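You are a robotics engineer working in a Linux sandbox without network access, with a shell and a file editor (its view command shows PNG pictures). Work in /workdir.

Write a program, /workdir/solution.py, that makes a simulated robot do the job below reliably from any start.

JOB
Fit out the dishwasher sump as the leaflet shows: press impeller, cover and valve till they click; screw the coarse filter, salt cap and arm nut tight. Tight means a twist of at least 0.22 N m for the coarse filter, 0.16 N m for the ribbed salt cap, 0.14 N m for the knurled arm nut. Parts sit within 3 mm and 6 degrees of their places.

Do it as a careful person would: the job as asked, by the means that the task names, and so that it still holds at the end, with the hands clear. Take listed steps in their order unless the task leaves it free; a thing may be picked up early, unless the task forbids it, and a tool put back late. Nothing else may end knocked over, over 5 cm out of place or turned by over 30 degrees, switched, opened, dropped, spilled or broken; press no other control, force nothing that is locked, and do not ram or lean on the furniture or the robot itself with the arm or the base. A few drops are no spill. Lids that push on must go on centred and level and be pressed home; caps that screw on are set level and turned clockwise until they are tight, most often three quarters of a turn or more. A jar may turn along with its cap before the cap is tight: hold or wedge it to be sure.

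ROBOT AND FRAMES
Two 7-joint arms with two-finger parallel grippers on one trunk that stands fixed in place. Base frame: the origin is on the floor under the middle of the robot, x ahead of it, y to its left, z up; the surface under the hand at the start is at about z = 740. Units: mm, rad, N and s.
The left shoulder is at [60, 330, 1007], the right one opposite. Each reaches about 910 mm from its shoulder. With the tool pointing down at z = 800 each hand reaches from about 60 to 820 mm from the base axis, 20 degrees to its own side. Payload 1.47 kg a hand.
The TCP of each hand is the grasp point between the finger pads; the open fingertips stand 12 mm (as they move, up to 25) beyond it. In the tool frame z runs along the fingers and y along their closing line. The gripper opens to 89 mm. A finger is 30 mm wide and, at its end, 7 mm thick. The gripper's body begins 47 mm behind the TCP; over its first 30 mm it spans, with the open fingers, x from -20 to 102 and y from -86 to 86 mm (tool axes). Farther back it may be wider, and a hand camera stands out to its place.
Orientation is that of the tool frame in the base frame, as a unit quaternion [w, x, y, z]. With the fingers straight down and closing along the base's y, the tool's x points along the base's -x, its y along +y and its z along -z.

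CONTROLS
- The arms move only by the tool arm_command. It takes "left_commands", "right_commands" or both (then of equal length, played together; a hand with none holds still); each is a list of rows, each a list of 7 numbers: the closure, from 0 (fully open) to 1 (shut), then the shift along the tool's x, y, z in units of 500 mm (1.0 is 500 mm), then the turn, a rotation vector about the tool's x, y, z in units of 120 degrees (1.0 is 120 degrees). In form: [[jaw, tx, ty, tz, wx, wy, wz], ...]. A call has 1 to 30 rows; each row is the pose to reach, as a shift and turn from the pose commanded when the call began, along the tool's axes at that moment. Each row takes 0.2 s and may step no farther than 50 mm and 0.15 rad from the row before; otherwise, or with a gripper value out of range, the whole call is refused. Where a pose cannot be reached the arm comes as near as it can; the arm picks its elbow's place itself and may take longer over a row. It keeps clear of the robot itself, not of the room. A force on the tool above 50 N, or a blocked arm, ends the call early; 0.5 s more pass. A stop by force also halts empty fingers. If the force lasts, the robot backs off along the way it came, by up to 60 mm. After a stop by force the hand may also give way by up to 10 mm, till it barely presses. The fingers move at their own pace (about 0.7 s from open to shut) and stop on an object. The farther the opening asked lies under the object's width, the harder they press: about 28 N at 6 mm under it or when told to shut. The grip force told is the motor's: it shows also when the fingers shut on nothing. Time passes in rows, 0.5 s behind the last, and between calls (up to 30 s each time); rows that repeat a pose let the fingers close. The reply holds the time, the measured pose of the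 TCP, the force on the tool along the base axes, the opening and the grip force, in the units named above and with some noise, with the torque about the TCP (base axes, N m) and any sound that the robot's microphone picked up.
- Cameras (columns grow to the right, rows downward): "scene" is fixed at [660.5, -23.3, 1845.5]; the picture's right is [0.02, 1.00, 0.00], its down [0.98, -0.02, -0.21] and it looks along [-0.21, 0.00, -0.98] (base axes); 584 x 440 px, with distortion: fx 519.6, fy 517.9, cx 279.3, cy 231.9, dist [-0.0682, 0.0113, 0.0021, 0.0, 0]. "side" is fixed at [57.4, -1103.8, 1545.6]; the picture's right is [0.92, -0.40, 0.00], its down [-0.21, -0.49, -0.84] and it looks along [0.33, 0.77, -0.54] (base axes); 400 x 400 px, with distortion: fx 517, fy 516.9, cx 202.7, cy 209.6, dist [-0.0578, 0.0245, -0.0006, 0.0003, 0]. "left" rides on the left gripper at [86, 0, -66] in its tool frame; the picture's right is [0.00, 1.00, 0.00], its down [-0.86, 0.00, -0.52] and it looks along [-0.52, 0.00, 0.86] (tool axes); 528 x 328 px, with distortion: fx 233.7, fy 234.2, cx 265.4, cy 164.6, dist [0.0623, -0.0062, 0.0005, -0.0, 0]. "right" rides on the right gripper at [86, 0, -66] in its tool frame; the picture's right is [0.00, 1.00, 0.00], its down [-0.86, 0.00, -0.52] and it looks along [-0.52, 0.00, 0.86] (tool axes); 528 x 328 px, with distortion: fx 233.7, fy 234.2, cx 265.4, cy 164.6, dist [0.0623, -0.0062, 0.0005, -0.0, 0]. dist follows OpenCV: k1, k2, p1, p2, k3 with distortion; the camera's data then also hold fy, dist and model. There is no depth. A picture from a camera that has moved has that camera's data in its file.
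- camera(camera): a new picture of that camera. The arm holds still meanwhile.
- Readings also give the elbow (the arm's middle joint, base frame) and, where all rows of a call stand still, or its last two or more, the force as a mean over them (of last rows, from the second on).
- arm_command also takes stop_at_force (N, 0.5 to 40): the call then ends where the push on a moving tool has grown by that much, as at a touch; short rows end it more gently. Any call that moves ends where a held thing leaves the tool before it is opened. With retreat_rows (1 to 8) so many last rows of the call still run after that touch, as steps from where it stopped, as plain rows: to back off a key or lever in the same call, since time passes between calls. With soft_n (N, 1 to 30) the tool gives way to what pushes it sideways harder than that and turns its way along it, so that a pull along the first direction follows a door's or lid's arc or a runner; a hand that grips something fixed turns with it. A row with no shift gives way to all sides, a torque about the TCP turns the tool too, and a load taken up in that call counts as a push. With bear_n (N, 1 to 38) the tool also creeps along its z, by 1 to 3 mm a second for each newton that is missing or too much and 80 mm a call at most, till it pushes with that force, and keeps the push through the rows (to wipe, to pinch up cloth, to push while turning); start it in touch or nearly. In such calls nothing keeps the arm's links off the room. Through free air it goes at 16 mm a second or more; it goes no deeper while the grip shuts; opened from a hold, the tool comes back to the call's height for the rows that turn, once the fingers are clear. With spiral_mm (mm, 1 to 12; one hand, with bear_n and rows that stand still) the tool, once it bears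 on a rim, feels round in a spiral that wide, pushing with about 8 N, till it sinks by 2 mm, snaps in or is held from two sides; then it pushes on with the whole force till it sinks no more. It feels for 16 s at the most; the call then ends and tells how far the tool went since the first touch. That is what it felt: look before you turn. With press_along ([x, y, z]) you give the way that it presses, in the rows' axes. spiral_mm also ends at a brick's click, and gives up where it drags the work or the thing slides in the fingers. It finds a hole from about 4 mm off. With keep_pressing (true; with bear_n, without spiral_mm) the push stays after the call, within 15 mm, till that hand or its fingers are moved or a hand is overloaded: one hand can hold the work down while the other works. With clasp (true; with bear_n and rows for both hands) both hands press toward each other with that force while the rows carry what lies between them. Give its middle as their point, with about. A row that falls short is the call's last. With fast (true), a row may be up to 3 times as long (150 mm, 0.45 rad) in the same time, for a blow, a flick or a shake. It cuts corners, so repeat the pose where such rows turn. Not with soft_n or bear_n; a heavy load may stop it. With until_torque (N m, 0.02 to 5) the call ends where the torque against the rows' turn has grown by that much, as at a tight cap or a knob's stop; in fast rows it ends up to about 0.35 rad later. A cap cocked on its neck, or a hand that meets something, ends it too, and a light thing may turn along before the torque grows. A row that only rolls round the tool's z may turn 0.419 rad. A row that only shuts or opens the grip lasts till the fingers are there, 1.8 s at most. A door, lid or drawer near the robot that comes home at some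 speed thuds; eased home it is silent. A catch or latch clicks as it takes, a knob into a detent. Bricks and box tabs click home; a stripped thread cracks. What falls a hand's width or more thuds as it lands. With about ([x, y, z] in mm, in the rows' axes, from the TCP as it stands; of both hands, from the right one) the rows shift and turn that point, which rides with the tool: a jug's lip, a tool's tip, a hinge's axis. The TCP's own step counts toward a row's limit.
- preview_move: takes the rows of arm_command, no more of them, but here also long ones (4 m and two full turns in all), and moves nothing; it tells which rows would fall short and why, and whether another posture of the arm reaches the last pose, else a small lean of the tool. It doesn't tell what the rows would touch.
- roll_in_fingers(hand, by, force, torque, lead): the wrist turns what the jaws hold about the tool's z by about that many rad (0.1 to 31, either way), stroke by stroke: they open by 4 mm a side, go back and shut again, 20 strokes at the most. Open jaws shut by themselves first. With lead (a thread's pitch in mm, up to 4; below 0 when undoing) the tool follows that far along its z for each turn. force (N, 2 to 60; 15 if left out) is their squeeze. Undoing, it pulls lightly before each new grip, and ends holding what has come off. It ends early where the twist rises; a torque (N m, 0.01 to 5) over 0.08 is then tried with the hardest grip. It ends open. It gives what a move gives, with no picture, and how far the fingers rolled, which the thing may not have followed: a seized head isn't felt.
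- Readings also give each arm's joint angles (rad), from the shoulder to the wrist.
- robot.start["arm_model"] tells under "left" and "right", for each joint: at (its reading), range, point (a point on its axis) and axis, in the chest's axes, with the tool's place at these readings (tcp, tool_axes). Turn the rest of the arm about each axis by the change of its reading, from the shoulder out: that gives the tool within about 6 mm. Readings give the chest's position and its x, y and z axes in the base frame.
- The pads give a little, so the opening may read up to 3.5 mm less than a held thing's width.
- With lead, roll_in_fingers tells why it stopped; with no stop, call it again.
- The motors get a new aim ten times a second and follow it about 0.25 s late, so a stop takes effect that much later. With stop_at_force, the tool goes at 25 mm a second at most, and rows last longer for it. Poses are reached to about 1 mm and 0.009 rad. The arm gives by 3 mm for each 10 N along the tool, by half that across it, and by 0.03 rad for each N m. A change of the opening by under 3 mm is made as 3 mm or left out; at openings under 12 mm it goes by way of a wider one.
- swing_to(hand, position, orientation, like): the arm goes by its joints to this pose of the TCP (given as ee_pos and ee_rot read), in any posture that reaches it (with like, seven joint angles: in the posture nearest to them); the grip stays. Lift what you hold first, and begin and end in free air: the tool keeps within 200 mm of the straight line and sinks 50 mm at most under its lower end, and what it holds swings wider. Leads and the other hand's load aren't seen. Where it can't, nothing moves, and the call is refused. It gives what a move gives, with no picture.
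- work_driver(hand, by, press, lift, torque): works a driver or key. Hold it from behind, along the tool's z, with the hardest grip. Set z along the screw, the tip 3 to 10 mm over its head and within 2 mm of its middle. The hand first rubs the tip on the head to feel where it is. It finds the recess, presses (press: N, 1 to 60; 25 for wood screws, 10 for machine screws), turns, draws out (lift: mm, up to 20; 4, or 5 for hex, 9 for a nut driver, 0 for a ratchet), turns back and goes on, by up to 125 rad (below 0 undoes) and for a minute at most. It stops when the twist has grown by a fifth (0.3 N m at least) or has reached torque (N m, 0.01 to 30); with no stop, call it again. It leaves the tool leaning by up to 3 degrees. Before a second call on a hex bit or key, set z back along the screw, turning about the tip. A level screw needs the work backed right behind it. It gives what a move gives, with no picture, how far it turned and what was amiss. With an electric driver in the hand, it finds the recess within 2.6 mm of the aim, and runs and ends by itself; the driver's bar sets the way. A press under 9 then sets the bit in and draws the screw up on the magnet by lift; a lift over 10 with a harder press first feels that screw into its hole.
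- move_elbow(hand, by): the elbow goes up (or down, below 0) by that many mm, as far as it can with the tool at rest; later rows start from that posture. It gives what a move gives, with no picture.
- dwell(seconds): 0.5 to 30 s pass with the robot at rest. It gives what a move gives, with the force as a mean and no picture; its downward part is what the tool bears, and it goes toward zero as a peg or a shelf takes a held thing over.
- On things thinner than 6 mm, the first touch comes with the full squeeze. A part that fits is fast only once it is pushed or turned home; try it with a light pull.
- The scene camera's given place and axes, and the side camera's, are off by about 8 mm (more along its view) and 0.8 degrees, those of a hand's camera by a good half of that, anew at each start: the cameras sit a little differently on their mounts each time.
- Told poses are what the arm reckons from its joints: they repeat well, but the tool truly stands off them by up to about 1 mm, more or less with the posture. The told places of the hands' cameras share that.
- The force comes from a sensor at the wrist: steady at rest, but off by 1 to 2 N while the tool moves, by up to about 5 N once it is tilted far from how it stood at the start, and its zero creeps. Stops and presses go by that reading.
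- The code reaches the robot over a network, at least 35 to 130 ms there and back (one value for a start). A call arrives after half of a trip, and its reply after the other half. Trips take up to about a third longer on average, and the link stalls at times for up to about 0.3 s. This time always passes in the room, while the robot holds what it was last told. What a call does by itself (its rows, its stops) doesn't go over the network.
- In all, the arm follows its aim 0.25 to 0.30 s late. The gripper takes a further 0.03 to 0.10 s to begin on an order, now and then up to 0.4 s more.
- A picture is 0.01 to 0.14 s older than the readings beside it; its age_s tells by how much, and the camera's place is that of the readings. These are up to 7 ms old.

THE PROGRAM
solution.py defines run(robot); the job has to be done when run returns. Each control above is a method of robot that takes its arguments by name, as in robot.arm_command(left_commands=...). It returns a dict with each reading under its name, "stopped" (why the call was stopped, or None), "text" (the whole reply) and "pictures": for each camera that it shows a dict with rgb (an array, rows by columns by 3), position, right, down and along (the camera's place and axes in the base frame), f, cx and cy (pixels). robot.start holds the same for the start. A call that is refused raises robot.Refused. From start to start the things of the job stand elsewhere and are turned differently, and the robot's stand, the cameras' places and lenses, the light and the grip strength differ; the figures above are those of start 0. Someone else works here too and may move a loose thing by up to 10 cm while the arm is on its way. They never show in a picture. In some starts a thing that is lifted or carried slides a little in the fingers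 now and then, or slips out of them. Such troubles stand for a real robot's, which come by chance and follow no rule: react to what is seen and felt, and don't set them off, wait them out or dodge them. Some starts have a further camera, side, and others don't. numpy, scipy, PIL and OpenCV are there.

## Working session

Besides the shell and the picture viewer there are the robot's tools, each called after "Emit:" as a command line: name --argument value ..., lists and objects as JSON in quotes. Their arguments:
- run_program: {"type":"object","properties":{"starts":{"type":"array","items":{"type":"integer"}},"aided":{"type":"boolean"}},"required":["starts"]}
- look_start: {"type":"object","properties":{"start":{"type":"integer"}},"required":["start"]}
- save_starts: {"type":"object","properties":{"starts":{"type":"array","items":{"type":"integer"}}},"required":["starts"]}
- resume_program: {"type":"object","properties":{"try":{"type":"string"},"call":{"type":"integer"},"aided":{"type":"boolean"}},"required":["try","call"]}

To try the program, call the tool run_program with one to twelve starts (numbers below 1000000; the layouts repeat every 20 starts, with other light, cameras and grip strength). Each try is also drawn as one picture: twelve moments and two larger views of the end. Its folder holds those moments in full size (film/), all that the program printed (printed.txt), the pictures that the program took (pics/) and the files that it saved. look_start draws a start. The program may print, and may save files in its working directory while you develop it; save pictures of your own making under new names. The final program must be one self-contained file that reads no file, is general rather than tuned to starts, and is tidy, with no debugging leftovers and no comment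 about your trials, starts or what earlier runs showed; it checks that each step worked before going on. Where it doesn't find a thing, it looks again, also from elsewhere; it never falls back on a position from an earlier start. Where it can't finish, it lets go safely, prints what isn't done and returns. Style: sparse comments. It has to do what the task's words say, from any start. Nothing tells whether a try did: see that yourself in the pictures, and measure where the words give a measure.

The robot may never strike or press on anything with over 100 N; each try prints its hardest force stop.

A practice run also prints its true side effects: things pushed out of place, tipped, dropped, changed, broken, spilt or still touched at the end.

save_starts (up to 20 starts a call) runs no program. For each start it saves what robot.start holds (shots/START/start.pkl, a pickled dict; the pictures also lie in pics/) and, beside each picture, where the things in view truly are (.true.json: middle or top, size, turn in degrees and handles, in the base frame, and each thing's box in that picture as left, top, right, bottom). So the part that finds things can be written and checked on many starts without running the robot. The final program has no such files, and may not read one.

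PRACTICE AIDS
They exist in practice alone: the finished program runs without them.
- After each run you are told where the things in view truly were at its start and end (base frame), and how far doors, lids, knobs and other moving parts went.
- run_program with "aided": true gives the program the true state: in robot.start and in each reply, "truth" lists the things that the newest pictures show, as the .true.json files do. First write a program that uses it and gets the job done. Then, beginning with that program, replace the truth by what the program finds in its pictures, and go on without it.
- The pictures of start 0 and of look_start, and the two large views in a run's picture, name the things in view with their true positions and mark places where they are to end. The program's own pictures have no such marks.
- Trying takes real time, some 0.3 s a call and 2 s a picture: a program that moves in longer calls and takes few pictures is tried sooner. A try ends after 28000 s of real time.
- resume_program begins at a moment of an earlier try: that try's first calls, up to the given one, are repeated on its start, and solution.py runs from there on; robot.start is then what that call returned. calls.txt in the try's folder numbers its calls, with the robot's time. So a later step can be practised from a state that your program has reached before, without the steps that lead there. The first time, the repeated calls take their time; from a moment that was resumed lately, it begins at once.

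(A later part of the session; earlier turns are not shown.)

```bash
cd /workdir/dev; ls -la . src; wc -l src/*.py
```

```text
.:
total 124
drwxr-xr-x 3 agent agent 4096 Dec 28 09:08 .
drwxr-xr-x 7 agent agent 4096 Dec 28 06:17 ..
-rw-r--r-- 1 agent agent 2176 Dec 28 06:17 base0.py
-rwxr-xr-x 1 agent agent  293 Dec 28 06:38 build.sh
-rw-r--r-- 1 agent agent 4787 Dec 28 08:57 dbg.py
-rw-r--r-- 1 agent agent  768 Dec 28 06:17 e1.py
-rw-r--r-- 1 agent agent 2171 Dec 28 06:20 e2.py
-rw-r--r-- 1 agent agent 2107 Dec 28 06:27 e3.py
-rw-r--r-- 1 agent agent 4421 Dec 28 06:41 e4.py
-rw-r--r-- 1 agent agent 1021 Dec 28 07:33 e5.py
-rw-r--r-- 1 agent agent 4100 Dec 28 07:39 e6.py
-rw-r--r-- 1 agent agent 1299 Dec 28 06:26 hfit.py
-rw-r--r-- 1 agent agent 1926 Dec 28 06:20 kin.py
-rw-r--r-- 1 agent agent 2308 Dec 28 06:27 lfit.py
-rw-r--r-- 1 agent agent  176 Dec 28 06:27 m14L.npy
-rw-r--r-- 1 agent agent  176 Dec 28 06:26 m14R.npy
-rw-r--r-- 1 agent agent 4421 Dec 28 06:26 model_fit.py
-rw-r--r-- 1 agent agent  779 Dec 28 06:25 mont.py
-rw-r--r-- 1 agent agent 2149 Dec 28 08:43 mounts.pkl
-rw-r--r-- 1 agent agent  872 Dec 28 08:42 off.py
-rw-r--r-- 1 agent agent  636 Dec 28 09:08 quick.py
drwxr-xr-x 2 agent agent 4096 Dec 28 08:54 src
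-rw-r--r-- 1 agent agent 1497 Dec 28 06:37 t1.py
-rw-r--r-- 1 agent agent 1433 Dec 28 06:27 util1.py
-rw-r--r-- 1 agent agent 1522 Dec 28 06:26 vis.py

src:
total 76
drwxr-xr-x 2 agent agent  4096 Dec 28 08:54 .
drwxr-xr-x 3 agent agent  4096 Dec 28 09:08 ..
-rw-r--r-- 1 agent agent  8157 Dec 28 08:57 a_model.py
-rw-r--r-- 1 agent agent 12526 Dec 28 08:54 b_vision.py
-rw-r--r-- 1 agent agent  8560 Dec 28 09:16 c_arm.py
-rw-r--r-- 1 agent agent  6948 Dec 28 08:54 d_bench.py
-rw-r--r-- 1 agent agent 10736 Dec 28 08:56 e_lookout.py
-rw-r--r-- 1 agent agent  9074 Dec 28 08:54 f_job.py
  192 src/a_model.py
  239 src/b_vision.py
  184 src/c_arm.py
  124 src/d_bench.py
  201 src/e_lookout.py
  220 src/f_job.py
 1160 total
```

```bash
cd /workdir/dev; cat src/a_model.py src/b_vision.py
```

```text
"""Fits out the dishwasher sump in the order of the leaflet. Units: mm, rad, N, N m."""
from dataclasses import dataclass

import cv2
import numpy as np
from scipy.ndimage import gaussian_filter1d
from scipy.spatial.transform import Rotation

UP = np.array([0.0, 0.0, 1.0])
TABLE = 740.0
BOARD_HALF = np.array([160.0, 430.0])
BOARD_THICK = 22.0
DECK_HALF = np.array([85.0, 130.0])
DECK_HEIGHT = 50.0
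CHAMFER = 0.6
WRIST_SWING = 2.45
PART_IN_TOOL = np.array([[0, 1, 0], [1, 0, 0], [0, 0, -1.0]])

# Places on the housing, from the middle of its deck.
PORT, WELL, SUMP, NECK, TOWER = (53, 30), (51, 90), (-33, 64), (-46, -92), (12, -30)

# Red over green, green over blue, log brightness over the board's; then their spreads.
COLOURS = {
    "red": ((0.40, 0.05, 0.3), (0.15, 0.08, 1.0)),
    "orange": ((0.30, 0.17, 0.1), (0.13, 0.09, 1.0)),
    "yellow": ((0.08, 0.22, 0.4), (0.07, 0.10, 1.0)),
    "green": ((-0.11, 0.025, 0.0), (0.055, 0.035, 0.9)),
    "cream": ((0.03, 0.06, 1.0), (0.04, 0.03, 0.6)),
    "white": ((0.02, 0.03, 0.9), (0.04, 0.04, 0.7)),
    "grey": ((0.01, 0.02, 0.2), (0.04, 0.04, 0.6)),
    "steel": ((0.01, 0.02, 0.6), (0.06, 0.06, 1.5)),
    "black": ((0.03, 0.05, -0.9), (0.07, 0.08, 0.9)),
}


class Trouble(Exception):
    """A step went wrong in a way that another attempt may mend."""


def rot_z(angle):
    c, s = np.cos(angle), np.sin(angle)
    return np.array([[c, -s, 0], [s, c, 0], [0, 0, 1.0]])


def rotvec(matrix):
    return Rotation.from_matrix(matrix).as_rotvec()


def turned(vector):
    return cv2.Rodrigues(np.asarray(vector, float))[0]


def wrap(angle, period=2 * np.pi):
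    return (angle + period / 2) % period - period / 2


def flat(vector):
    return np.linalg.norm(np.asarray(vector)[..., :2], axis=-1)


def tool(yaw, lean=0.0):
    """Fingers down with the camera toward yaw; lean tips the fingers toward the camera."""
    return rot_z(yaw) @ turned([0, -lean, 0]) @ np.diag([1.0, -1.0, -1.0])


def fingertip(opening):
    """How far the fingertips stand beyond the TCP."""
    return np.sqrt(55 ** 2 - (opening / 2 - 9) ** 2) - 30


def finger_points(opening, side):
    tip, inner = fingertip(opening), opening / 2
    profile = [(inner, tip), (inner + 7, tip), (inner + 13, tip - 25), (inner + 22, tip - 38),
               (inner + 42, -47), (inner, -47)]
    return np.array([(x, side * y, z) for y, z in profile for x in (-15, 0, 15)])


def hand_points(opening):
    """Points on the outside of the gripper and its camera, in the tool frame."""
    body = [(x, y, -47) for x in (-20, 20) for y in (-50, -25, 0, 25, 50)]
    body += [(x, y, z) for x in (50, 76, 102) for y in (-25, 0, 25) for z in (-47, -95)]
    body += [(x, y, -150) for x, y in ((-85, 0), (0, 60), (0, -60))]
    return np.vstack([finger_points(opening, 1), finger_points(opening, -1), body])


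def ring(radius, height, wall=0, middle=(0, 0)):
    """Edge points as (point, tangent, normal); with a normal, only shown where that wall is seen."""
    angle = np.linspace(0, 2 * np.pi, 4 * int(4 + radius / 4), endpoint=False)
    out = np.c_[np.cos(angle), np.sin(angle), 0 * angle]
    return np.stack([np.r_[middle, height] + radius * out, np.cross(UP, out), wall * out], axis=1)


def stroke(start, end, height, spacing=7):
    start, end = np.r_[start, height], np.r_[end, height]
    length = flat(end - start)
    count = int(length / spacing) + 1
    return np.array([(start + (end - start) * (k + 0.5) / count, (end - start) / length, np.zeros(3))
                     for k in range(count)])


def rectangle(half, height, middle=(0, 0), spacing=7):
    corners = np.array([(1, 1), (-1, 1), (-1, -1), (1, -1), (1, 1)]) * half + middle
    return np.vstack([stroke(a, b, height, spacing) for a, b in zip(corners, corners[1:])])


class Shape:
    """How a thing looks: its edges, a ring of points in its colour, and the turn that repeats it."""

    def __init__(self, edges, colour, patch, period=0.0):
        self.edges, self.colour, self.period = np.vstack(edges), colour, period
        self.patch = ring(*patch)[::2, 0]
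        self.size = flat(self.edges[:, 0]).max()
        self.spin = 0.1 if period else 0.0


def disc(radius, height, colour, hole=0.0):
    edges = [ring(radius, height - CHAMFER), ring(radius, 0, 1)]
    if hole:
        edges.append(ring(hole, height - CHAMFER))
    if height < hole:
        edges.append(ring(hole, 0, -1))
    return Shape(edges, colour, ((radius + hole) / 2, height))


HOUSING = Shape([rectangle(DECK_HALF, 0), rectangle((45.4, 61.7), 4, SUMP, 12),
                 rectangle((42.7, 59), 4, SUMP, 12), ring(29.5, 0, 0, SUMP), ring(8.7, 0, 0, PORT),
                 ring(22, 8, 0, WELL), ring(18, 8, 0, WELL), ring(21.5, 18, 0, NECK), ring(17, 18, 0, NECK),
                 ring(15, 34, 0, TOWER), ring(7, 59, 0, TOWER)], "steel", (55, 0), 2 * np.pi)


@dataclass(eq=False)
class Part:
    name: str
    shape: Shape
    half: tuple           # half sizes in plan; one number for a round part
    height: float
    width: float          # across the grip, which lies along the part's x
    grip: float           # fingertips over the part's foot
    place: tuple
    entry: float          # foot over the deck where it first meets the housing
    rest: float           # the same where it rests before it is pressed or screwed
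    seat: float           # the same when fitted
    fit: str = "lay"      # or "press" or "screw"
    torque: float = 0.0
    pitch: float = 0.0
    offset: float = 0.0   # of the grip from the middle, for a part taken by its wall
    stand: float = 0.0    # height of its rests on the board
    foot: np.ndarray = None
    yaw: float = 0.0
    placed: bool = False
    fitted: bool = False

    @property
    def depth(self):
        """How far its foot hangs under the TCP."""
        return self.grip + fingertip(self.width)

    @property
    def key(self):
        """The direction in which the fingers must close, if there is one."""
        return self.yaw if self.shape.period else None

    def solid(self, foot, yaw):
        return foot + self.height * UP, yaw, self.half, foot[2]


def kit():
    """The parts in the order of the leaflet."""
    valve = Shape([ring(10.9, 28.3), ring(11.5, 15, 1), ring(8.3, 0, 1)], "red", (6, 28.7))
    impeller = Shape([ring(16.1, 0.8), ring(5.9, 23.7)], "white", (3, 24))
    micro = Shape([ring(28.6, 45.6), ring(25.6, 45.6), ring(28.6, 0, 1)], "steel", (27, 46))
    plate = Shape([rectangle((42, 58), 3), ring(33.5, 12), ring(29.3, 12)]
                  + [rectangle((11.6, 2.6), 21.6, (0, y), 2.5) for y in (-48, 48)], "steel", (31.4, 12), np.pi)
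    coarse = Shape([ring(32.8, 39.6), ring(21.2, 39.6), ring(23.5, 0, 1)]
                   + [stroke((x, -27), (x, 27), 54.3, 4) for x in (-5.2, 5.2)], "green", (27, 40), np.pi)
    spray = Shape([stroke((21.2 * x, 15 * y), (9.2 * x, 115 * y), 13.3) for x in (-1, 1) for y in (-1, 1)]
                  + [ring(7.8, 14)], "grey", (14, 14), np.pi)
    return [
        Part("check valve", valve, (11.5,), 28.7, 22.4, 19, PORT, 0, -15, -16, "press"),
        Part("pump impeller", impeller, (16,), 24, 12, 15.5, WELL, 8, -6, -7, "press"),
        Part("micro filter", micro, (28.6,), 46, 57, 38, SUMP, 0, -34, -34),
        Part("pump cover", disc(25.9, 22, "cream"), (26,), 22, 51.2, 8, WELL, 17, 1, 0, "press"),
        Part("seal ring", disc(28.2, 4, "orange", 22.5), (28,), 4, 11.6, 1.6, NECK, 18, 16.4, 0, offset=22.2),
        Part("flat filter", plate, (42, 58), 22, 66.8, 4.5, SUMP, 12, 0, 0, stand=8),
        Part("ribbed salt cap", disc(27.2, 19, "grey"), (27,), 19, 54, 6, NECK, 18, 11, 5, "screw", 0.16, 3),
        Part("coarse filter", coarse, (33,), 56, 10, 42.5, SUMP, 12, -21.5, -23.3, "screw", 0.22),
        Part("bearing ring", disc(16.15, 7, "white", 7.4), (16,), 7, 32, 1, TOWER, 73, 34, 34),
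        Part("short spray arm", spray, (21, 125), 14, 42, 2.5, TOWER, 73, 41, 41),
        Part("thrust washer", disc(13, 4, "yellow", 7.5), (13,), 4, 26, 0.6, TOWER, 73, 55, 55),
        Part("knurled arm nut", disc(14.7, 18, "black"), (14.6,), 18, 29.8, 5, TOWER, 73, 67, 60,
             "screw", 0.14, 1.5),
    ]
def plan_gap(points, solid):
    """The distance in plan from an upright prism, given as (middle of top, yaw, half sizes, bottom)."""
    top, yaw, half, _ = solid
    local = (points - top) @ rot_z(yaw)
    if len(half) == 1:
        return flat(local) - half[0]
    return (np.abs(local[..., :2]) - half).max(axis=-1)


def chroma(rgb):
    total = rgb.sum(axis=-1) + 30
    return (rgb[..., 0] - rgb[..., 1]) / total, (rgb[..., 1] - rgb[..., 2]) / total


def is_blue(rgb):
    red, green = chroma(rgb)
    return (red < -0.035) & (green < -0.02) & (red + green < -0.08)


class View:
    """A picture and its camera; that of a hand also knows the tool's pose and hides the fingers."""

    def __init__(self, picture, arm=None):
        self.rgb = picture["rgb"].astype(np.float32)
        self.focal = np.array([picture["f"], picture.get("fy", picture["f"])])
        self.centre = np.array([picture["cx"], picture["cy"]])
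        self.distortion = picture.get("dist", np.zeros(5))
        self.origin = np.array(picture["position"], float)
        self.axes = np.array([picture["right"], picture["down"], picture["along"]]).T
        self.mount = np.zeros(6)
        self.frame = np.pad(np.ones(np.array(self.rgb.shape[:2]) - 10, np.uint8), 5)
        self.usable = self.frame.copy()
        blue = self.rgb[is_blue(self.rgb)]
        self.light = np.median(blue.mean(axis=1)) if len(blue) > 2000 else 80.0
        if arm:
            self.mount, self.opening = arm.mount, arm.opening
            self.tool_rot = self.axes @ arm.camera_axes.T
            self.tool_pos = self.origin - self.tool_rot @ arm.camera_place - arm.bias * UP
            for side in (1, -1):
                finger = self.project(self.tool_pos + finger_points(arm.opening, side) @ self.tool_rot.T)
                hull = cv2.convexHull(finger.round().astype(np.int32))
                cv2.fillConvexPoly(self.usable, hull, 0)
                cv2.polylines(self.usable, [hull], True, 0, 7)

    def project(self, points, mount=None):
        mount = self.mount if mount is None else mount
        local = (points - self.origin - self.axes @ mount[:3]) @ (self.axes @ turned(mount[3:]))
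        x, y = (np.clip(local[..., k] / np.maximum(local[..., 2], 1), -2, 2) for k in (0, 1))
        k1, k2, p1, p2, k3 = self.distortion
        r2 = x * x + y * y
        held = np.minimum(r2, 2.5)
        gain = 1 + held * (k1 + held * (k2 + held * k3))
        return self.centre + self.focal * np.stack([x * gain + 2 * p1 * x * y + p2 * (r2 + 2 * x * x),
                                                    y * gain + 2 * p2 * x * y + p1 * (r2 + 2 * y * y)], axis=-1)

    def sample(self, pixels):
        """The colours at a 2D array of pixels, and whether each may be used."""
        pixels = pixels.astype(np.float32)
        return (cv2.remap(self.rgb, pixels, None, cv2.INTER_CUBIC, borderMode=cv2.BORDER_REPLICATE),
                cv2.remap(self.usable, pixels, None, cv2.INTER_NEAREST) > 0)

    def plan(self, xs, ys, height):
        """The picture as it would lie on a level plane."""
        return self.sample(self.project(np.stack(np.broadcast_arrays(xs[:, None], ys, height), axis=-1)))

    def shows(self, points, solids=()):
        pixels = self.project(points)[None].astype(np.float32)
        framed, free = (cv2.remap(mask, pixels, None, cv2.INTER_NEAREST)[0] > 0 for mask in (self.frame, self.usable))
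        seen = free | framed & (np.abs((points - self.tool_pos) @ self.tool_rot[:, 1]) < self.opening / 2 - 0.5)
        rise = (self.origin - points) / (self.origin - points)[:, 2:]
        for solid in solids:
            room = solid[0][2] - points[:, 2]
            heights = np.linspace(np.maximum(solid[3] - points[:, 2], 0), room, 6)
            crossed = (plan_gap(points + heights[..., None] * rise, solid) < 2).any(axis=0)
            seen &= ~(crossed & (room > 4.5))
        return seen

    def likeness(self, rgb, colour):
        features = np.stack([*chroma(rgb), np.log(np.maximum(rgb.mean(axis=-1), 5) / self.light)], axis=-1)
        middle, spread = COLOURS[colour]
        return np.exp(-0.5 * (((features - middle) / spread) ** 2).sum(axis=-1))

    def edges_near(self, points, tangents, window):
        """For each point the nearest marked edge across its tangent: pixel, normal, and if there is one."""
        pixels = self.project(points)
        normals = (self.project(points + 0.5 * tangents) - pixels)[:, ::-1] * (1, -1)
        normals /= np.linalg.norm(normals, axis=1, keepdims=True) + 1e-9
        steps = np.arange(-window - 2, window + 2.1, 0.5)
        across, along = pixels[:, None] + steps[:, None] * normals[:, None], normals[:, None, ::-1] * (1, -1)
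        left, middle, right = (self.sample(across + k * along)[0] for k in (-1, 0, 1))
        slope = np.linalg.norm(gaussian_filter1d(left + 2 * middle + right, 1.0, axis=1, order=1), axis=2) / 2
        skew = np.linalg.norm(gaussian_filter1d(left - right, 1.0, axis=1), axis=2)[:, 4:-4] / 2
        before, at, after = slope[:, 3:-5], slope[:, 4:-4], slope[:, 5:-3]
        peaks = (at >= before) & (at > after) & (at > 4) & (skew < 0.4 * at)
        merit = peaks * np.sqrt(at) * np.exp(-(steps[4:-4] / window) ** 2)
        best = np.arange(len(points)), merit.argmax(axis=1)
        bend = np.minimum((before - 2 * at + after)[best], -1e-6)
        shift = steps[4:-4][best[1]] + 0.25 * (before - after)[best] / bend
        return pixels + shift[:, None] * normals, normals, merit.max(axis=1) > 0


@dataclass
class Sighting:
    foot: np.ndarray
    rot: np.ndarray
    shown: float = 0.0    # share of the thing's edges that lie in view
    support: float = 0.0  # share of those that the picture has
    colour: float = 0.0
    matches: tuple = None

    @property
    def yaw(self):
        return np.arctan2(self.rot[1, 0], self.rot[0, 0])

    @property
    def tilt(self):
        return np.arccos(min(self.rot[2, 2], 1))

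    @property
    def score(self):
        return self.support * min(self.shown / 0.5, 1) * min(self.colour / 0.7, 1) ** 0.3


def robust_solve(residuals, values, spread, scale):
    """Least squares that ignores outliers; each value is drawn toward zero, less the wider its spread."""
    values, free = values.copy(), np.flatnonzero(spread)
    for _ in range(4):
        miss = residuals(values)
        slopes = np.array([(residuals(values + 1e-4 * np.eye(len(values))[k]) - miss) / 1e-4 for k in free])
        weighted = slopes / (1 + (miss / scale) ** 2) / (2 * scale) ** 2
        pull = spread[free] ** -2.0
        values[free] -= np.linalg.solve(weighted @ slopes.T + np.diag(pull), weighted @ miss + pull * values[free])
    return values


def fit(view, shape, foot, rot, spread, solids=(), windows=(4, 3, 2, 1.5), pivot=0.0):
    """Moves a shape onto the picture's edges; spread is its freedom along and about its own axes."""
    def pose(values):
        new = rot @ turned(values[3:])
        return foot + rot @ (values[:3] + pivot * UP) - pivot * new[:, 2], new

    def residuals(values):
        origin, axes = pose(values)
        return ((view.project(origin + model @ axes.T) - pixels) * normals).sum(axis=1)

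    values = np.zeros(6)
    for window in windows:
        origin, axes = pose(values)
        points, tangents, walls = (shape.edges @ axes.T).transpose(1, 0, 2)
        points = points + origin
        facing = (walls * (view.origin - points)).sum(axis=1) >= 25 * np.linalg.norm(walls, axis=1)
        seen = facing & view.shows(points, solids)
        pixels, normals, found = view.edges_near(points, tangents, window)
        model, pixels, normals = (a[seen & found] for a in (shape.edges[:, 0], pixels, normals))
        if len(model) < 8:
            return Sighting(origin, axes, seen.sum() / facing.sum())
        values = robust_solve(residuals, values, np.array(spread, float), window / 5)
    origin, axes = pose(values)
    patch = origin + shape.patch @ axes.T
    likeness = view.likeness(view.sample(view.project(patch)[None])[0][0], shape.colour)[view.shows(patch, solids)]
    return Sighting(origin, axes, seen.sum() / facing.sum(), (np.abs(residuals(values)) < 0.8).sum() / seen.sum(),
                    np.median(likeness) if len(likeness) else 0.0, (model, pixels, normals))


def candidates(view, shape, middle, span, count=4):
    """Likely poses (foot, yaw) of an upright shape within span of middle, at its height."""
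    cell = max(1.0, shape.size / 40)
    margin = int(shape.size / cell) + 2
    xs, ys = (c + cell * np.arange(-int(s / cell) - margin, int(s / cell) + margin + 1) for c, s in zip(middle, span))
    edges = shape.edges[~shape.edges[:, 2].any(axis=1)]
    edges = edges[::len(edges) // 64 + 1]
    layers = {}
    for height in set(edges[:, 0, 2]):
        rgb, usable = view.plan(xs, ys, middle[2] + height)
        rgb = cv2.GaussianBlur(rgb, (0, 0), 0.7)
        dx, dy = np.gradient(rgb, axis=(0, 1))
        twice = ((dx + 1j * dy) ** 2).sum(axis=2) * usable / ((dx * dx + dy * dy).sum(axis=2) + 60)
        for sector in range(8):
            layer = (-twice * np.exp(-1j * sector * np.pi / 4)).real.astype(np.float32)
            layers[height, sector] = cv2.GaussianBlur(layer, (0, 0), 0.8)
    rgb, usable = view.plan(xs, ys, middle[2] + shape.patch[0, 2])

    def mean_at(points, maps):
        cells = np.round(points[:, :2] / cell).astype(int) + margin
        return sum(m[i:i + len(xs) - 2 * margin:2, j:j + len(ys) - 2 * margin:2] for (i, j), m in zip(cells, maps)) / len(cells)

    colour = mean_at(shape.patch, [view.likeness(rgb, shape.colour) * usable] * len(shape.patch))
    yaws = np.arange(0, shape.period + 1e-6, 2 * cell / shape.size)
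    scores = []
    for yaw in yaws:
        sectors = np.round((np.arctan2(edges[:, 1, 1], edges[:, 1, 0]) + yaw) * 8 / np.pi).astype(int) % 8
        scores.append(mean_at(edges[:, 0] @ rot_z(yaw).T, [layers[k] for k in zip(edges[:, 0, 2], sectors)]))
    best_yaw, score = yaws[np.argmax(scores, axis=0)], np.max(scores, axis=0) * np.minimum(colour + 0.05, 0.4)
    found = []
    for _ in range(count):
        i, j = np.unravel_index(score.argmax(), score.shape)
        found.append((np.array([xs[margin + 2 * i], ys[margin + 2 * j], middle[2]]), best_yaw[i, j]))
        score[max(i - 3, 0):i + 4, max(j - 3, 0):j + 4] = -1
    return found


def calibrate(views, sightings, deck_height):
    """The hand camera's true seat on its mount, from views of the housing with the hand turned."""
    guess = np.r_[np.mean([s.foot[:2] for s in sightings], axis=0), deck_height]

    def residuals(values):
        origin, axes = guess + np.r_[values[6:8], 0], rot_z(sightings[0].yaw + values[8])
        return np.concatenate([((view.project(origin + model @ axes.T, values[:6]) - pixels) * normals).sum(axis=1)
                               for view, (model, pixels, normals) in zip(views, [s.matches for s in sightings])])

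    values = np.zeros(9)
    for scale in (5, 1, 0.4):
        values = robust_solve(residuals, values, np.array([4, 4, 4, 0.01, 0.01, 0.01, 20, 20, 0.1]), scale)
    return values[:6], guess + np.r_[values[6:8], 0], sightings[0].yaw + values[8]


def find_board(views):
    """The blue board's middle and yaw, and the share of it that shows."""
    cell, height = 5.0, TABLE + BOARD_THICK
    grid = np.arange(-750, 751, cell)
    plans = [view.plan(grid + 550, grid, height) for view in views]
    blue = np.max([is_blue(rgb) & usable for rgb, usable in plans], axis=0).astype(np.float32)
    size = (2 * BOARD_HALF[::-1] / cell).astype(int) + 1
    results = []
    for yaw in np.radians(np.arange(-30, 31, 2)):
        spin = cv2.getRotationMatrix2D((len(grid) // 2, len(grid) // 2), -np.degrees(yaw), 1)
        straight = cv2.warpAffine(blue, spin, blue.shape)
        share = cv2.blur(straight, tuple(size - 4)) + cv2.blur(straight, tuple(size))
        score = cv2.GaussianBlur(share - cv2.blur(straight, tuple(size + 12)), (0, 0), 2)
        i, j = np.unravel_index(score.argmax(), score.shape)
        results.append((score[i, j], rot_z(yaw) @ [grid[i], grid[j], height] + [550, 0, 0], yaw, share[i, j] / 2))
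    return max(results, key=lambda r: r[0])[1:]


def search(view, shape, middle, span, spread, solids=(), windows=(4, 3, 2, 1.5)):
    """Sightings of an upright shape around middle, the best first."""
    sightings = [fit(view, shape, foot, rot_z(yaw), spread, solids, windows)
                 for foot, yaw in candidates(view, shape, middle, span)]
    return sorted(sightings, key=lambda s: -s.score)
```

```bash
cd /workdir/dev; cat src/c_arm.py src/d_bench.py
```

```text
class Linkage:
    """The arm's kinematics, to foresee where the elbow will go."""

    def __init__(self, start, side):
        model = start["arm_model"][side]
        origin, axes = np.array(start["chest position"]), np.array(start["chest axes"])
        self.zero = np.array(model["at"])
        self.points = np.array(model["point"]) @ axes + origin
        self.axes = np.array(model["axis"]) @ axes
        self.axes /= np.linalg.norm(self.axes, axis=1, keepdims=True)
        self.tcp = np.array(model["tcp"]) @ axes + origin
        self.tool = Rotation.from_matrix((np.array(model["tool_axes"]) @ axes).T).as_matrix()

    def forward(self, joints):
        rot, shift, points, axes = np.eye(3), np.zeros(3), [], []
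        for point, axis, angle in zip(self.points, self.axes, joints - self.zero):
            points.append(rot @ point + shift)
            axes.append(rot @ axis)
            step = turned(axis * angle)
            shift, rot = shift + rot @ (point - step @ point), rot @ step
        return rot @ self.tcp + shift, rot @ self.tool, np.array(points), np.array(axes)

    def solve(self, joints, pos, rot, locked=None):
        joints = np.array(joints, float)
        for _ in range(30):
            p, r, points, axes = self.forward(joints)
            miss = np.r_[pos - p, 300 * cv2.Rodrigues(rot @ r.T)[0].ravel()]
            if np.linalg.norm(miss) < 2:
                break
            jac = np.vstack([np.cross(axes, p - points).T, 300 * axes.T])
            if locked is not None:
                jac[:, locked] = 0
            step = np.linalg.solve(jac.T @ jac + 50 * np.eye(7), jac.T @ miss)
            joints += step / max(1, np.abs(step).max() / 0.2)
        return joints

    def outermost(self, joints, poses):
        """How far to its side the elbow's housing gets while the tool follows the poses."""
        reach = []
        for pos, rot in poses:
            joints = self.solve(joints, pos, rot)
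            _, _, points, axes = self.forward(joints)
            reach.append(abs(points[3][1]) + 80 * abs(axes[3][1]) + 50)
        return max(reach)


class Arm:
    def __init__(self, robot, side):
        self.robot, self.side = robot, side
        self.sign = 1 if side == "left" else -1
        self.linkage = Linkage(robot.start, side)
        self.shoulder = self.linkage.points[0]
        self.mount = np.zeros(6)
        self.bias = 0.0
        self.jaw = 0.0
        self.load, self.hold = None, None
        self.heard = ""
        self.read(robot.start)
        camera = View(robot.start["pictures"][side])
        self.camera_place = self.rot.T @ (camera.origin - self.pos)
        self.camera_axes = self.rot.T @ camera.axes

    def read(self, reply):
        def get(name):
            return np.array(reply[f"{self.side}_{name}"], float)

        self.reply = reply
        self.pos, self.joints = get("ee_pos") - self.bias * UP, get("joint angles")
        self.rot = Rotation.from_quat(np.roll(get("ee_rot"), -1)).as_matrix()
        self.force, self.torque = get("wrist_force"), get("torque")
        self.opening, self.squeeze = float(get("grip_width")), float(get("finger_force"))
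        self.heard += "".join(t for t in reply["text"].splitlines() if t.startswith("heard"))
        return reply

    def bearing(self, pos):
        return np.arctan2(*(pos - self.shoulder)[1::-1])

    @property
    def yaw(self):
        """The camera's direction, counted on the turn that the wrist is on."""
        rough = self.bearing(self.pos) + self.sign * self.joints[6]
        return rough + wrap(np.arctan2(self.rot[1, 0], self.rot[0, 0]) - rough)

    def ceiling(self, pos):
        """The greatest height at which the upright tool gets to this spot."""
        out = max(np.linalg.norm((pos - self.shoulder)[:2]) - 76, 0)
        return self.shoulder[2] - 247 + np.sqrt(max(643 ** 2 - out ** 2, 0))

    def within_reach(self, pos):
        pos = np.array(pos, float)
        while self.ceiling(pos) < pos[2]:
            pos -= rot_z(self.bearing(pos)) @ [5, 0, 0]
        return pos

    def look(self):
        return View(self.robot.camera(camera=self.side)["pictures"][self.side], self)

    def command(self, rows, **options):
        rows = [[float(v) for v in row] for row in rows]
        return self.read(self.robot.arm_command(**{f"{self.side}_commands": rows}, **options))

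    def follow(self, poses, **options):
        """Runs through the poses; tells whether it got to the last."""
        for first in range(0, len(poses), 14):
            rows = [np.r_[self.jaw, self.rot.T @ (p - self.pos) / 500,
                          rotvec(self.rot.T @ r) / np.radians(120)] for p, r in poses[first:first + 14]]
            if self.command(rows, **options)["stopped"]:
                return False
        return True

    def line(self, pos, rot=None, step=35.0, **options):
        turn = np.zeros(3) if rot is None else rotvec(self.rot.T @ rot)
        count = int(max(np.linalg.norm(pos - self.pos) / step, np.linalg.norm(turn) / 0.12)) + 1
        poses = [(self.pos + (pos - self.pos) * t, self.rot @ turned(turn * t))
                 for t in np.arange(1, count + 1) / count]
        return self.follow(poses + poses[-1:], **options)

    def settle(self, pos, rot, within=0.6):
        """Closes in on a pose; the last misses are only halved, since the joints move in steps."""
        for _ in range(4):
            miss, turn = pos - self.pos, rotvec(self.rot.T @ rot)
            if np.linalg.norm(miss) < within and np.linalg.norm(turn) < 0.012:
                return
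            self.line(pos - miss * 0.5 * (np.linalg.norm(miss) < 1.5),
                      rot if np.linalg.norm(turn) > 0.012 else self.rot @ turned(turn / 2), step=12)
        if np.linalg.norm(pos - self.pos) > 2.5:
            raise Trouble(f"the {self.side} hand did not get to its place")

    def rise(self, by):
        """Straight up, also out of a push that has left the arm's aim under the tool."""
        goal = self.pos + by * UP
        for _ in range(3):
            if not self.line(goal, step=20):
                raise Trouble(f"the {self.side} hand was stopped as it rose")
            if self.pos[2] > goal[2] - 2:
                return

    def jaws(self, opening):
        self.jaw = float(np.clip(1 - opening / 89, 0, 1))
        self.command([[self.jaw] + [0] * 6])

    def open_for(self, part):
        """Has the next move open the jaws a little wider than the part."""
        self.jaw = 1 - (part.width + (8 if part.offset else 14)) / 89

    def holds(self, part):
        return abs(self.opening - part.width) < 2 and self.squeeze > 10

    def release(self):
        part, self.load = self.load, None
        self.bear(1, 3)
        self.jaws(part.width + 10)

    def bear(self, force, rows=6, **options):
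        self.command([[self.jaw] + [0] * 6] * rows, bear_n=force, **options)

    def lower(self, height, force=6):
        """Creeps down until the tool bears, or is plainly under the height where it should."""
        for _ in range(4):
            before = self.pos[2]
            self.bear(force, int(np.clip((before - height) / (0.38 * force) + 4, 4, 30)))
            if before - self.pos[2] < 0.7 or self.force[2] > force / 2 or self.pos[2] < height - 4:
                return

    def twist(self, angle, torque, pace):
        """Turns clockwise with a light push; tells whether the twist rose to the torque."""
        turns = np.linspace(0, angle, min(int(angle / pace), 28) + 2)[1:]
        self.command([[self.jaw, 0, 0, 0, 0, 0, t / np.radians(120)] for t in turns],
                     bear_n=4, until_torque=torque + max(self.torque[2], 0))
        return "torque" in (self.reply["stopped"] or "")

    def tuck_elbow(self, poses, limit):
        """Swivels the elbow first if the poses would take it out beyond the limit."""
        if self.linkage.outermost(self.joints, poses) <= limit:
            return
        postures = []
        for swivel in (0.0, -0.3, 0.3, -0.6):
            guess = self.joints + (self.joints[2] - swivel) * np.array([1, 0, -1, 0, 0, 0, 0])
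            postures.append(self.linkage.solve(guess, self.pos, self.rot, locked=2))
        best = min(postures, key=lambda q: max(self.linkage.outermost(q, poses), limit - 10))
        if abs(best[2] - self.joints[2]) > 0.08:
            self.read(self.robot.swing_to(
                hand=self.side, position=(self.pos + self.bias * UP).tolist(), like=best.tolist(),
                orientation=np.roll(Rotation.from_matrix(self.rot).as_quat(), 1).tolist()))
class Bench:
    """What stands where, and hand poses and paths that keep clear of it."""

    def __init__(self, parts):
        self.parts = parts
        self.board, self.board_yaw = None, 0.0
        self.deck, self.deck_yaw = None, 0.0
        self.rests = []

    @property
    def floor(self):
        return self.deck[2] - DECK_HEIGHT

    def on_deck(self, place, height=0.0):
        return self.deck + rot_z(self.deck_yaw) @ np.r_[place, height]

    def on_board(self, points):
        return (points - self.board) @ rot_z(self.board_yaw)

    def move_deck(self, middle, yaw):
        self.deck[:2], turn = middle[:2], wrap(yaw - self.deck_yaw)
        self.deck_yaw += turn
        for part in self.parts:
            if part.placed:
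                part.foot, part.yaw = self.on_deck(part.place, part.seat), part.yaw + turn

    def housing_shape(self):
        """The housing with the round parts that it already holds."""
        edges = [p.shape.edges + [np.r_[p.place, p.seat], np.zeros(3), np.zeros(3)]
                 for p in self.parts if p.fitted and p.fit != "lay" and not p.shape.period]
        return Shape([HOUSING.edges] + edges, HOUSING.colour, (55, 0), HOUSING.period)

    def solids(self, without=()):
        fixed = [((0, 0), 0, DECK_HALF), ((25, -141), -12, (12, 12)), (SUMP, 4, (46, 62)), (WELL, 8, (22,)),
                 (NECK, 18, (22,)), (TOWER, 34, (18,)), (TOWER, 59, (7,)), (TOWER, 73, (4,))]
        return ([(self.on_deck(place, top), self.deck_yaw, half, self.floor) for place, top, half in fixed]
                + [p.solid(p.foot, p.yaw) for p in self.parts if p.foot is not None and p not in without])

    def taken(self, part, foot, without):
        """Whether something else is known to be where the part seems to be."""
        if foot[2] < self.floor + DECK_HEIGHT / 2:
            return any(plan_gap(foot, s) < min(part.half) / 2 and s[3] < self.floor + 30 for s in self.solids(without))
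        return any(p.fitted and flat(p.foot - foot) < 12 and abs(p.shape.size - part.shape.size) < 6
                   for p in self.parts)

    def clearance(self, points, without=()):
        """The least gap to the things, to the leaflet behind the board and to the walls beside it."""
        local = self.on_board(points)
        gaps = [BOARD_HALF[0] + 25 + 0.6 * (points[:, 2] - TABLE) - local[:, 0],
                BOARD_HALF[1] + 130 - np.abs(local[:, 1])]
        gaps += [np.maximum(plan_gap(points, s), points[:, 2] - s[0][2]) for s in self.solids(without)]
        return min(gap.min() for gap in gaps)

    @staticmethod
    def load_points(arm):
        if arm.load is None:
            return np.zeros((0, 3))
        hy, hx = arm.load.half[0], arm.load.half[-1]
        return arm.hold + np.array([(x, y, 0) for x in np.linspace(-hx, hx, 2 * int(hx / 12) + 3)
                                    for y in np.linspace(-hy, hy, 2 * int(hy / 12) + 3)])

    def clear_height(self, arm, spot, rot):
        """The height of the TCP at which the hand and its load graze what stands at this spot."""
        body = np.vstack([hand_points(arm.opening), hand_points(89 * (1 - arm.jaw)), self.load_points(arm)])
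        points = np.r_[spot[:2], 0] + body @ rot.T
        heights = [self.floor - points[:, 2].min()]
        for solid in self.solids([arm.load]):
            near = plan_gap(points, solid) < 22
            if near.any():
                heights.append(solid[0][2] - points[near, 2].min())
        return max(heights)

    def travel(self, arm, pos, yaw):
        """Up, across at a height that clears everything, and down to the pose."""
        start, start_yaw = arm.pos, arm.yaw
        count = int(max(flat(pos - start) / 30, abs(yaw - start_yaw) / 0.13)) + 1
        share = np.arange(count + 1) / count
        spots = start + share[:, None] * (pos - start)
        rots = [tool(start_yaw + t * (yaw - start_yaw)) for t in share]
        needed = np.array([self.clear_height(arm, s, r) for s, r in zip(spots, rots)])
        tallest = max([0] + [p.height for p in self.parts if not p.placed and p is not arm.load])
        hanging = arm.hold[2] if arm.load else fingertip(0)
        height = max(needed.max() + 15, self.floor + tallest + hanging + 8, min(start[2], pos[2]))
        level = np.linspace(max(start[2], height), max(pos[2], height), count + 1)
        level = np.maximum(np.minimum(level, [arm.ceiling(s) for s in spots]), needed + 6)
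        poses = [(np.r_[s[:2], z], r) for s, z, r in zip(spots, level, rots)]
        if level[0] > start[2] + 2:
            arm.rise(level[0] - start[2])
        arm.tuck_elbow(poses[1::2] + [(pos, rots[-1])], arm.sign * self.board[1] + BOARD_HALF[1] + 140)
        down = [(poses[-1][0] + (pos - poses[-1][0]) * t, rots[-1])
                for t in np.linspace(0, 1, int(abs(level[-1] - pos[2]) / 30) + 2)]
        if not arm.follow(poses[1:] + down + down[-1:]):
            raise Trouble(f"the {arm.side} hand was stopped on its way")
        if np.linalg.norm(arm.pos - pos) > 3:
            arm.settle(pos, rots[-1], within=2)

    def best_yaw(self, arm, foot, part=None, key=None, liked=None):
        """(gap, yaw) for the open hand at a part's foot; with key, the fingers close along that."""
        middle = arm.bearing(foot)
        liked = arm.yaw if liked is None else liked
        if key is None:
            options = middle + np.radians(np.arange(-135, 136, 15))
        else:
            options = [y for y in key + np.pi * (np.arange(-3, 3) + 0.5) if abs(y - middle) < 2.6]
        body = hand_points(part.width + 14) - (0, part.offset, part.depth) if part else hand_points(0) - 24 * UP
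        gaps = [(self.clearance(foot + body @ tool(y).T, [part]), y) for y in options]
        return max(gaps, key=lambda g: min(g[0], 10) - abs(g[1] - liked))

    def free_spot(self, arms, near, part=None):
        """A place on the board where these hands can set the part down and take it, or touch the board."""
        room = part.half if part else (15,)
        xs, ys = (np.arange(-h + r + 8, h - r - 7, 12) for h, r in zip(BOARD_HALF, (room[0], room[-1])))
        grid = np.stack(np.broadcast_arrays(xs[:, None], ys, 0), axis=-1).reshape(-1, 3)
        spots = self.board + grid @ rot_z(self.board_yaw).T
        outline = (ring(room[0], 0) if len(room) == 1 else rectangle(room, 0))[:, 0] @ rot_z(self.board_yaw).T
        gaps = np.min([plan_gap(spots[:, None] + outline, s) for s in self.solids([part]) + self.rests], axis=(0, 2))
        key = self.board_yaw if part and part.shape.period else None
        for spot in sorted(spots[gaps > 14], key=lambda s: flat(s - near)):
            if all(self.reaches(a, spot + 130 * UP) and self.best_yaw(a, spot, part, key)[0] > 8 for a in arms):
                return spot
        raise Trouble("there is no free spot on the board")

    def reaches(self, arm, pos):
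        return arm.ceiling(pos) > pos[2] and arm.sign * self.on_board(pos)[1] > -170
```

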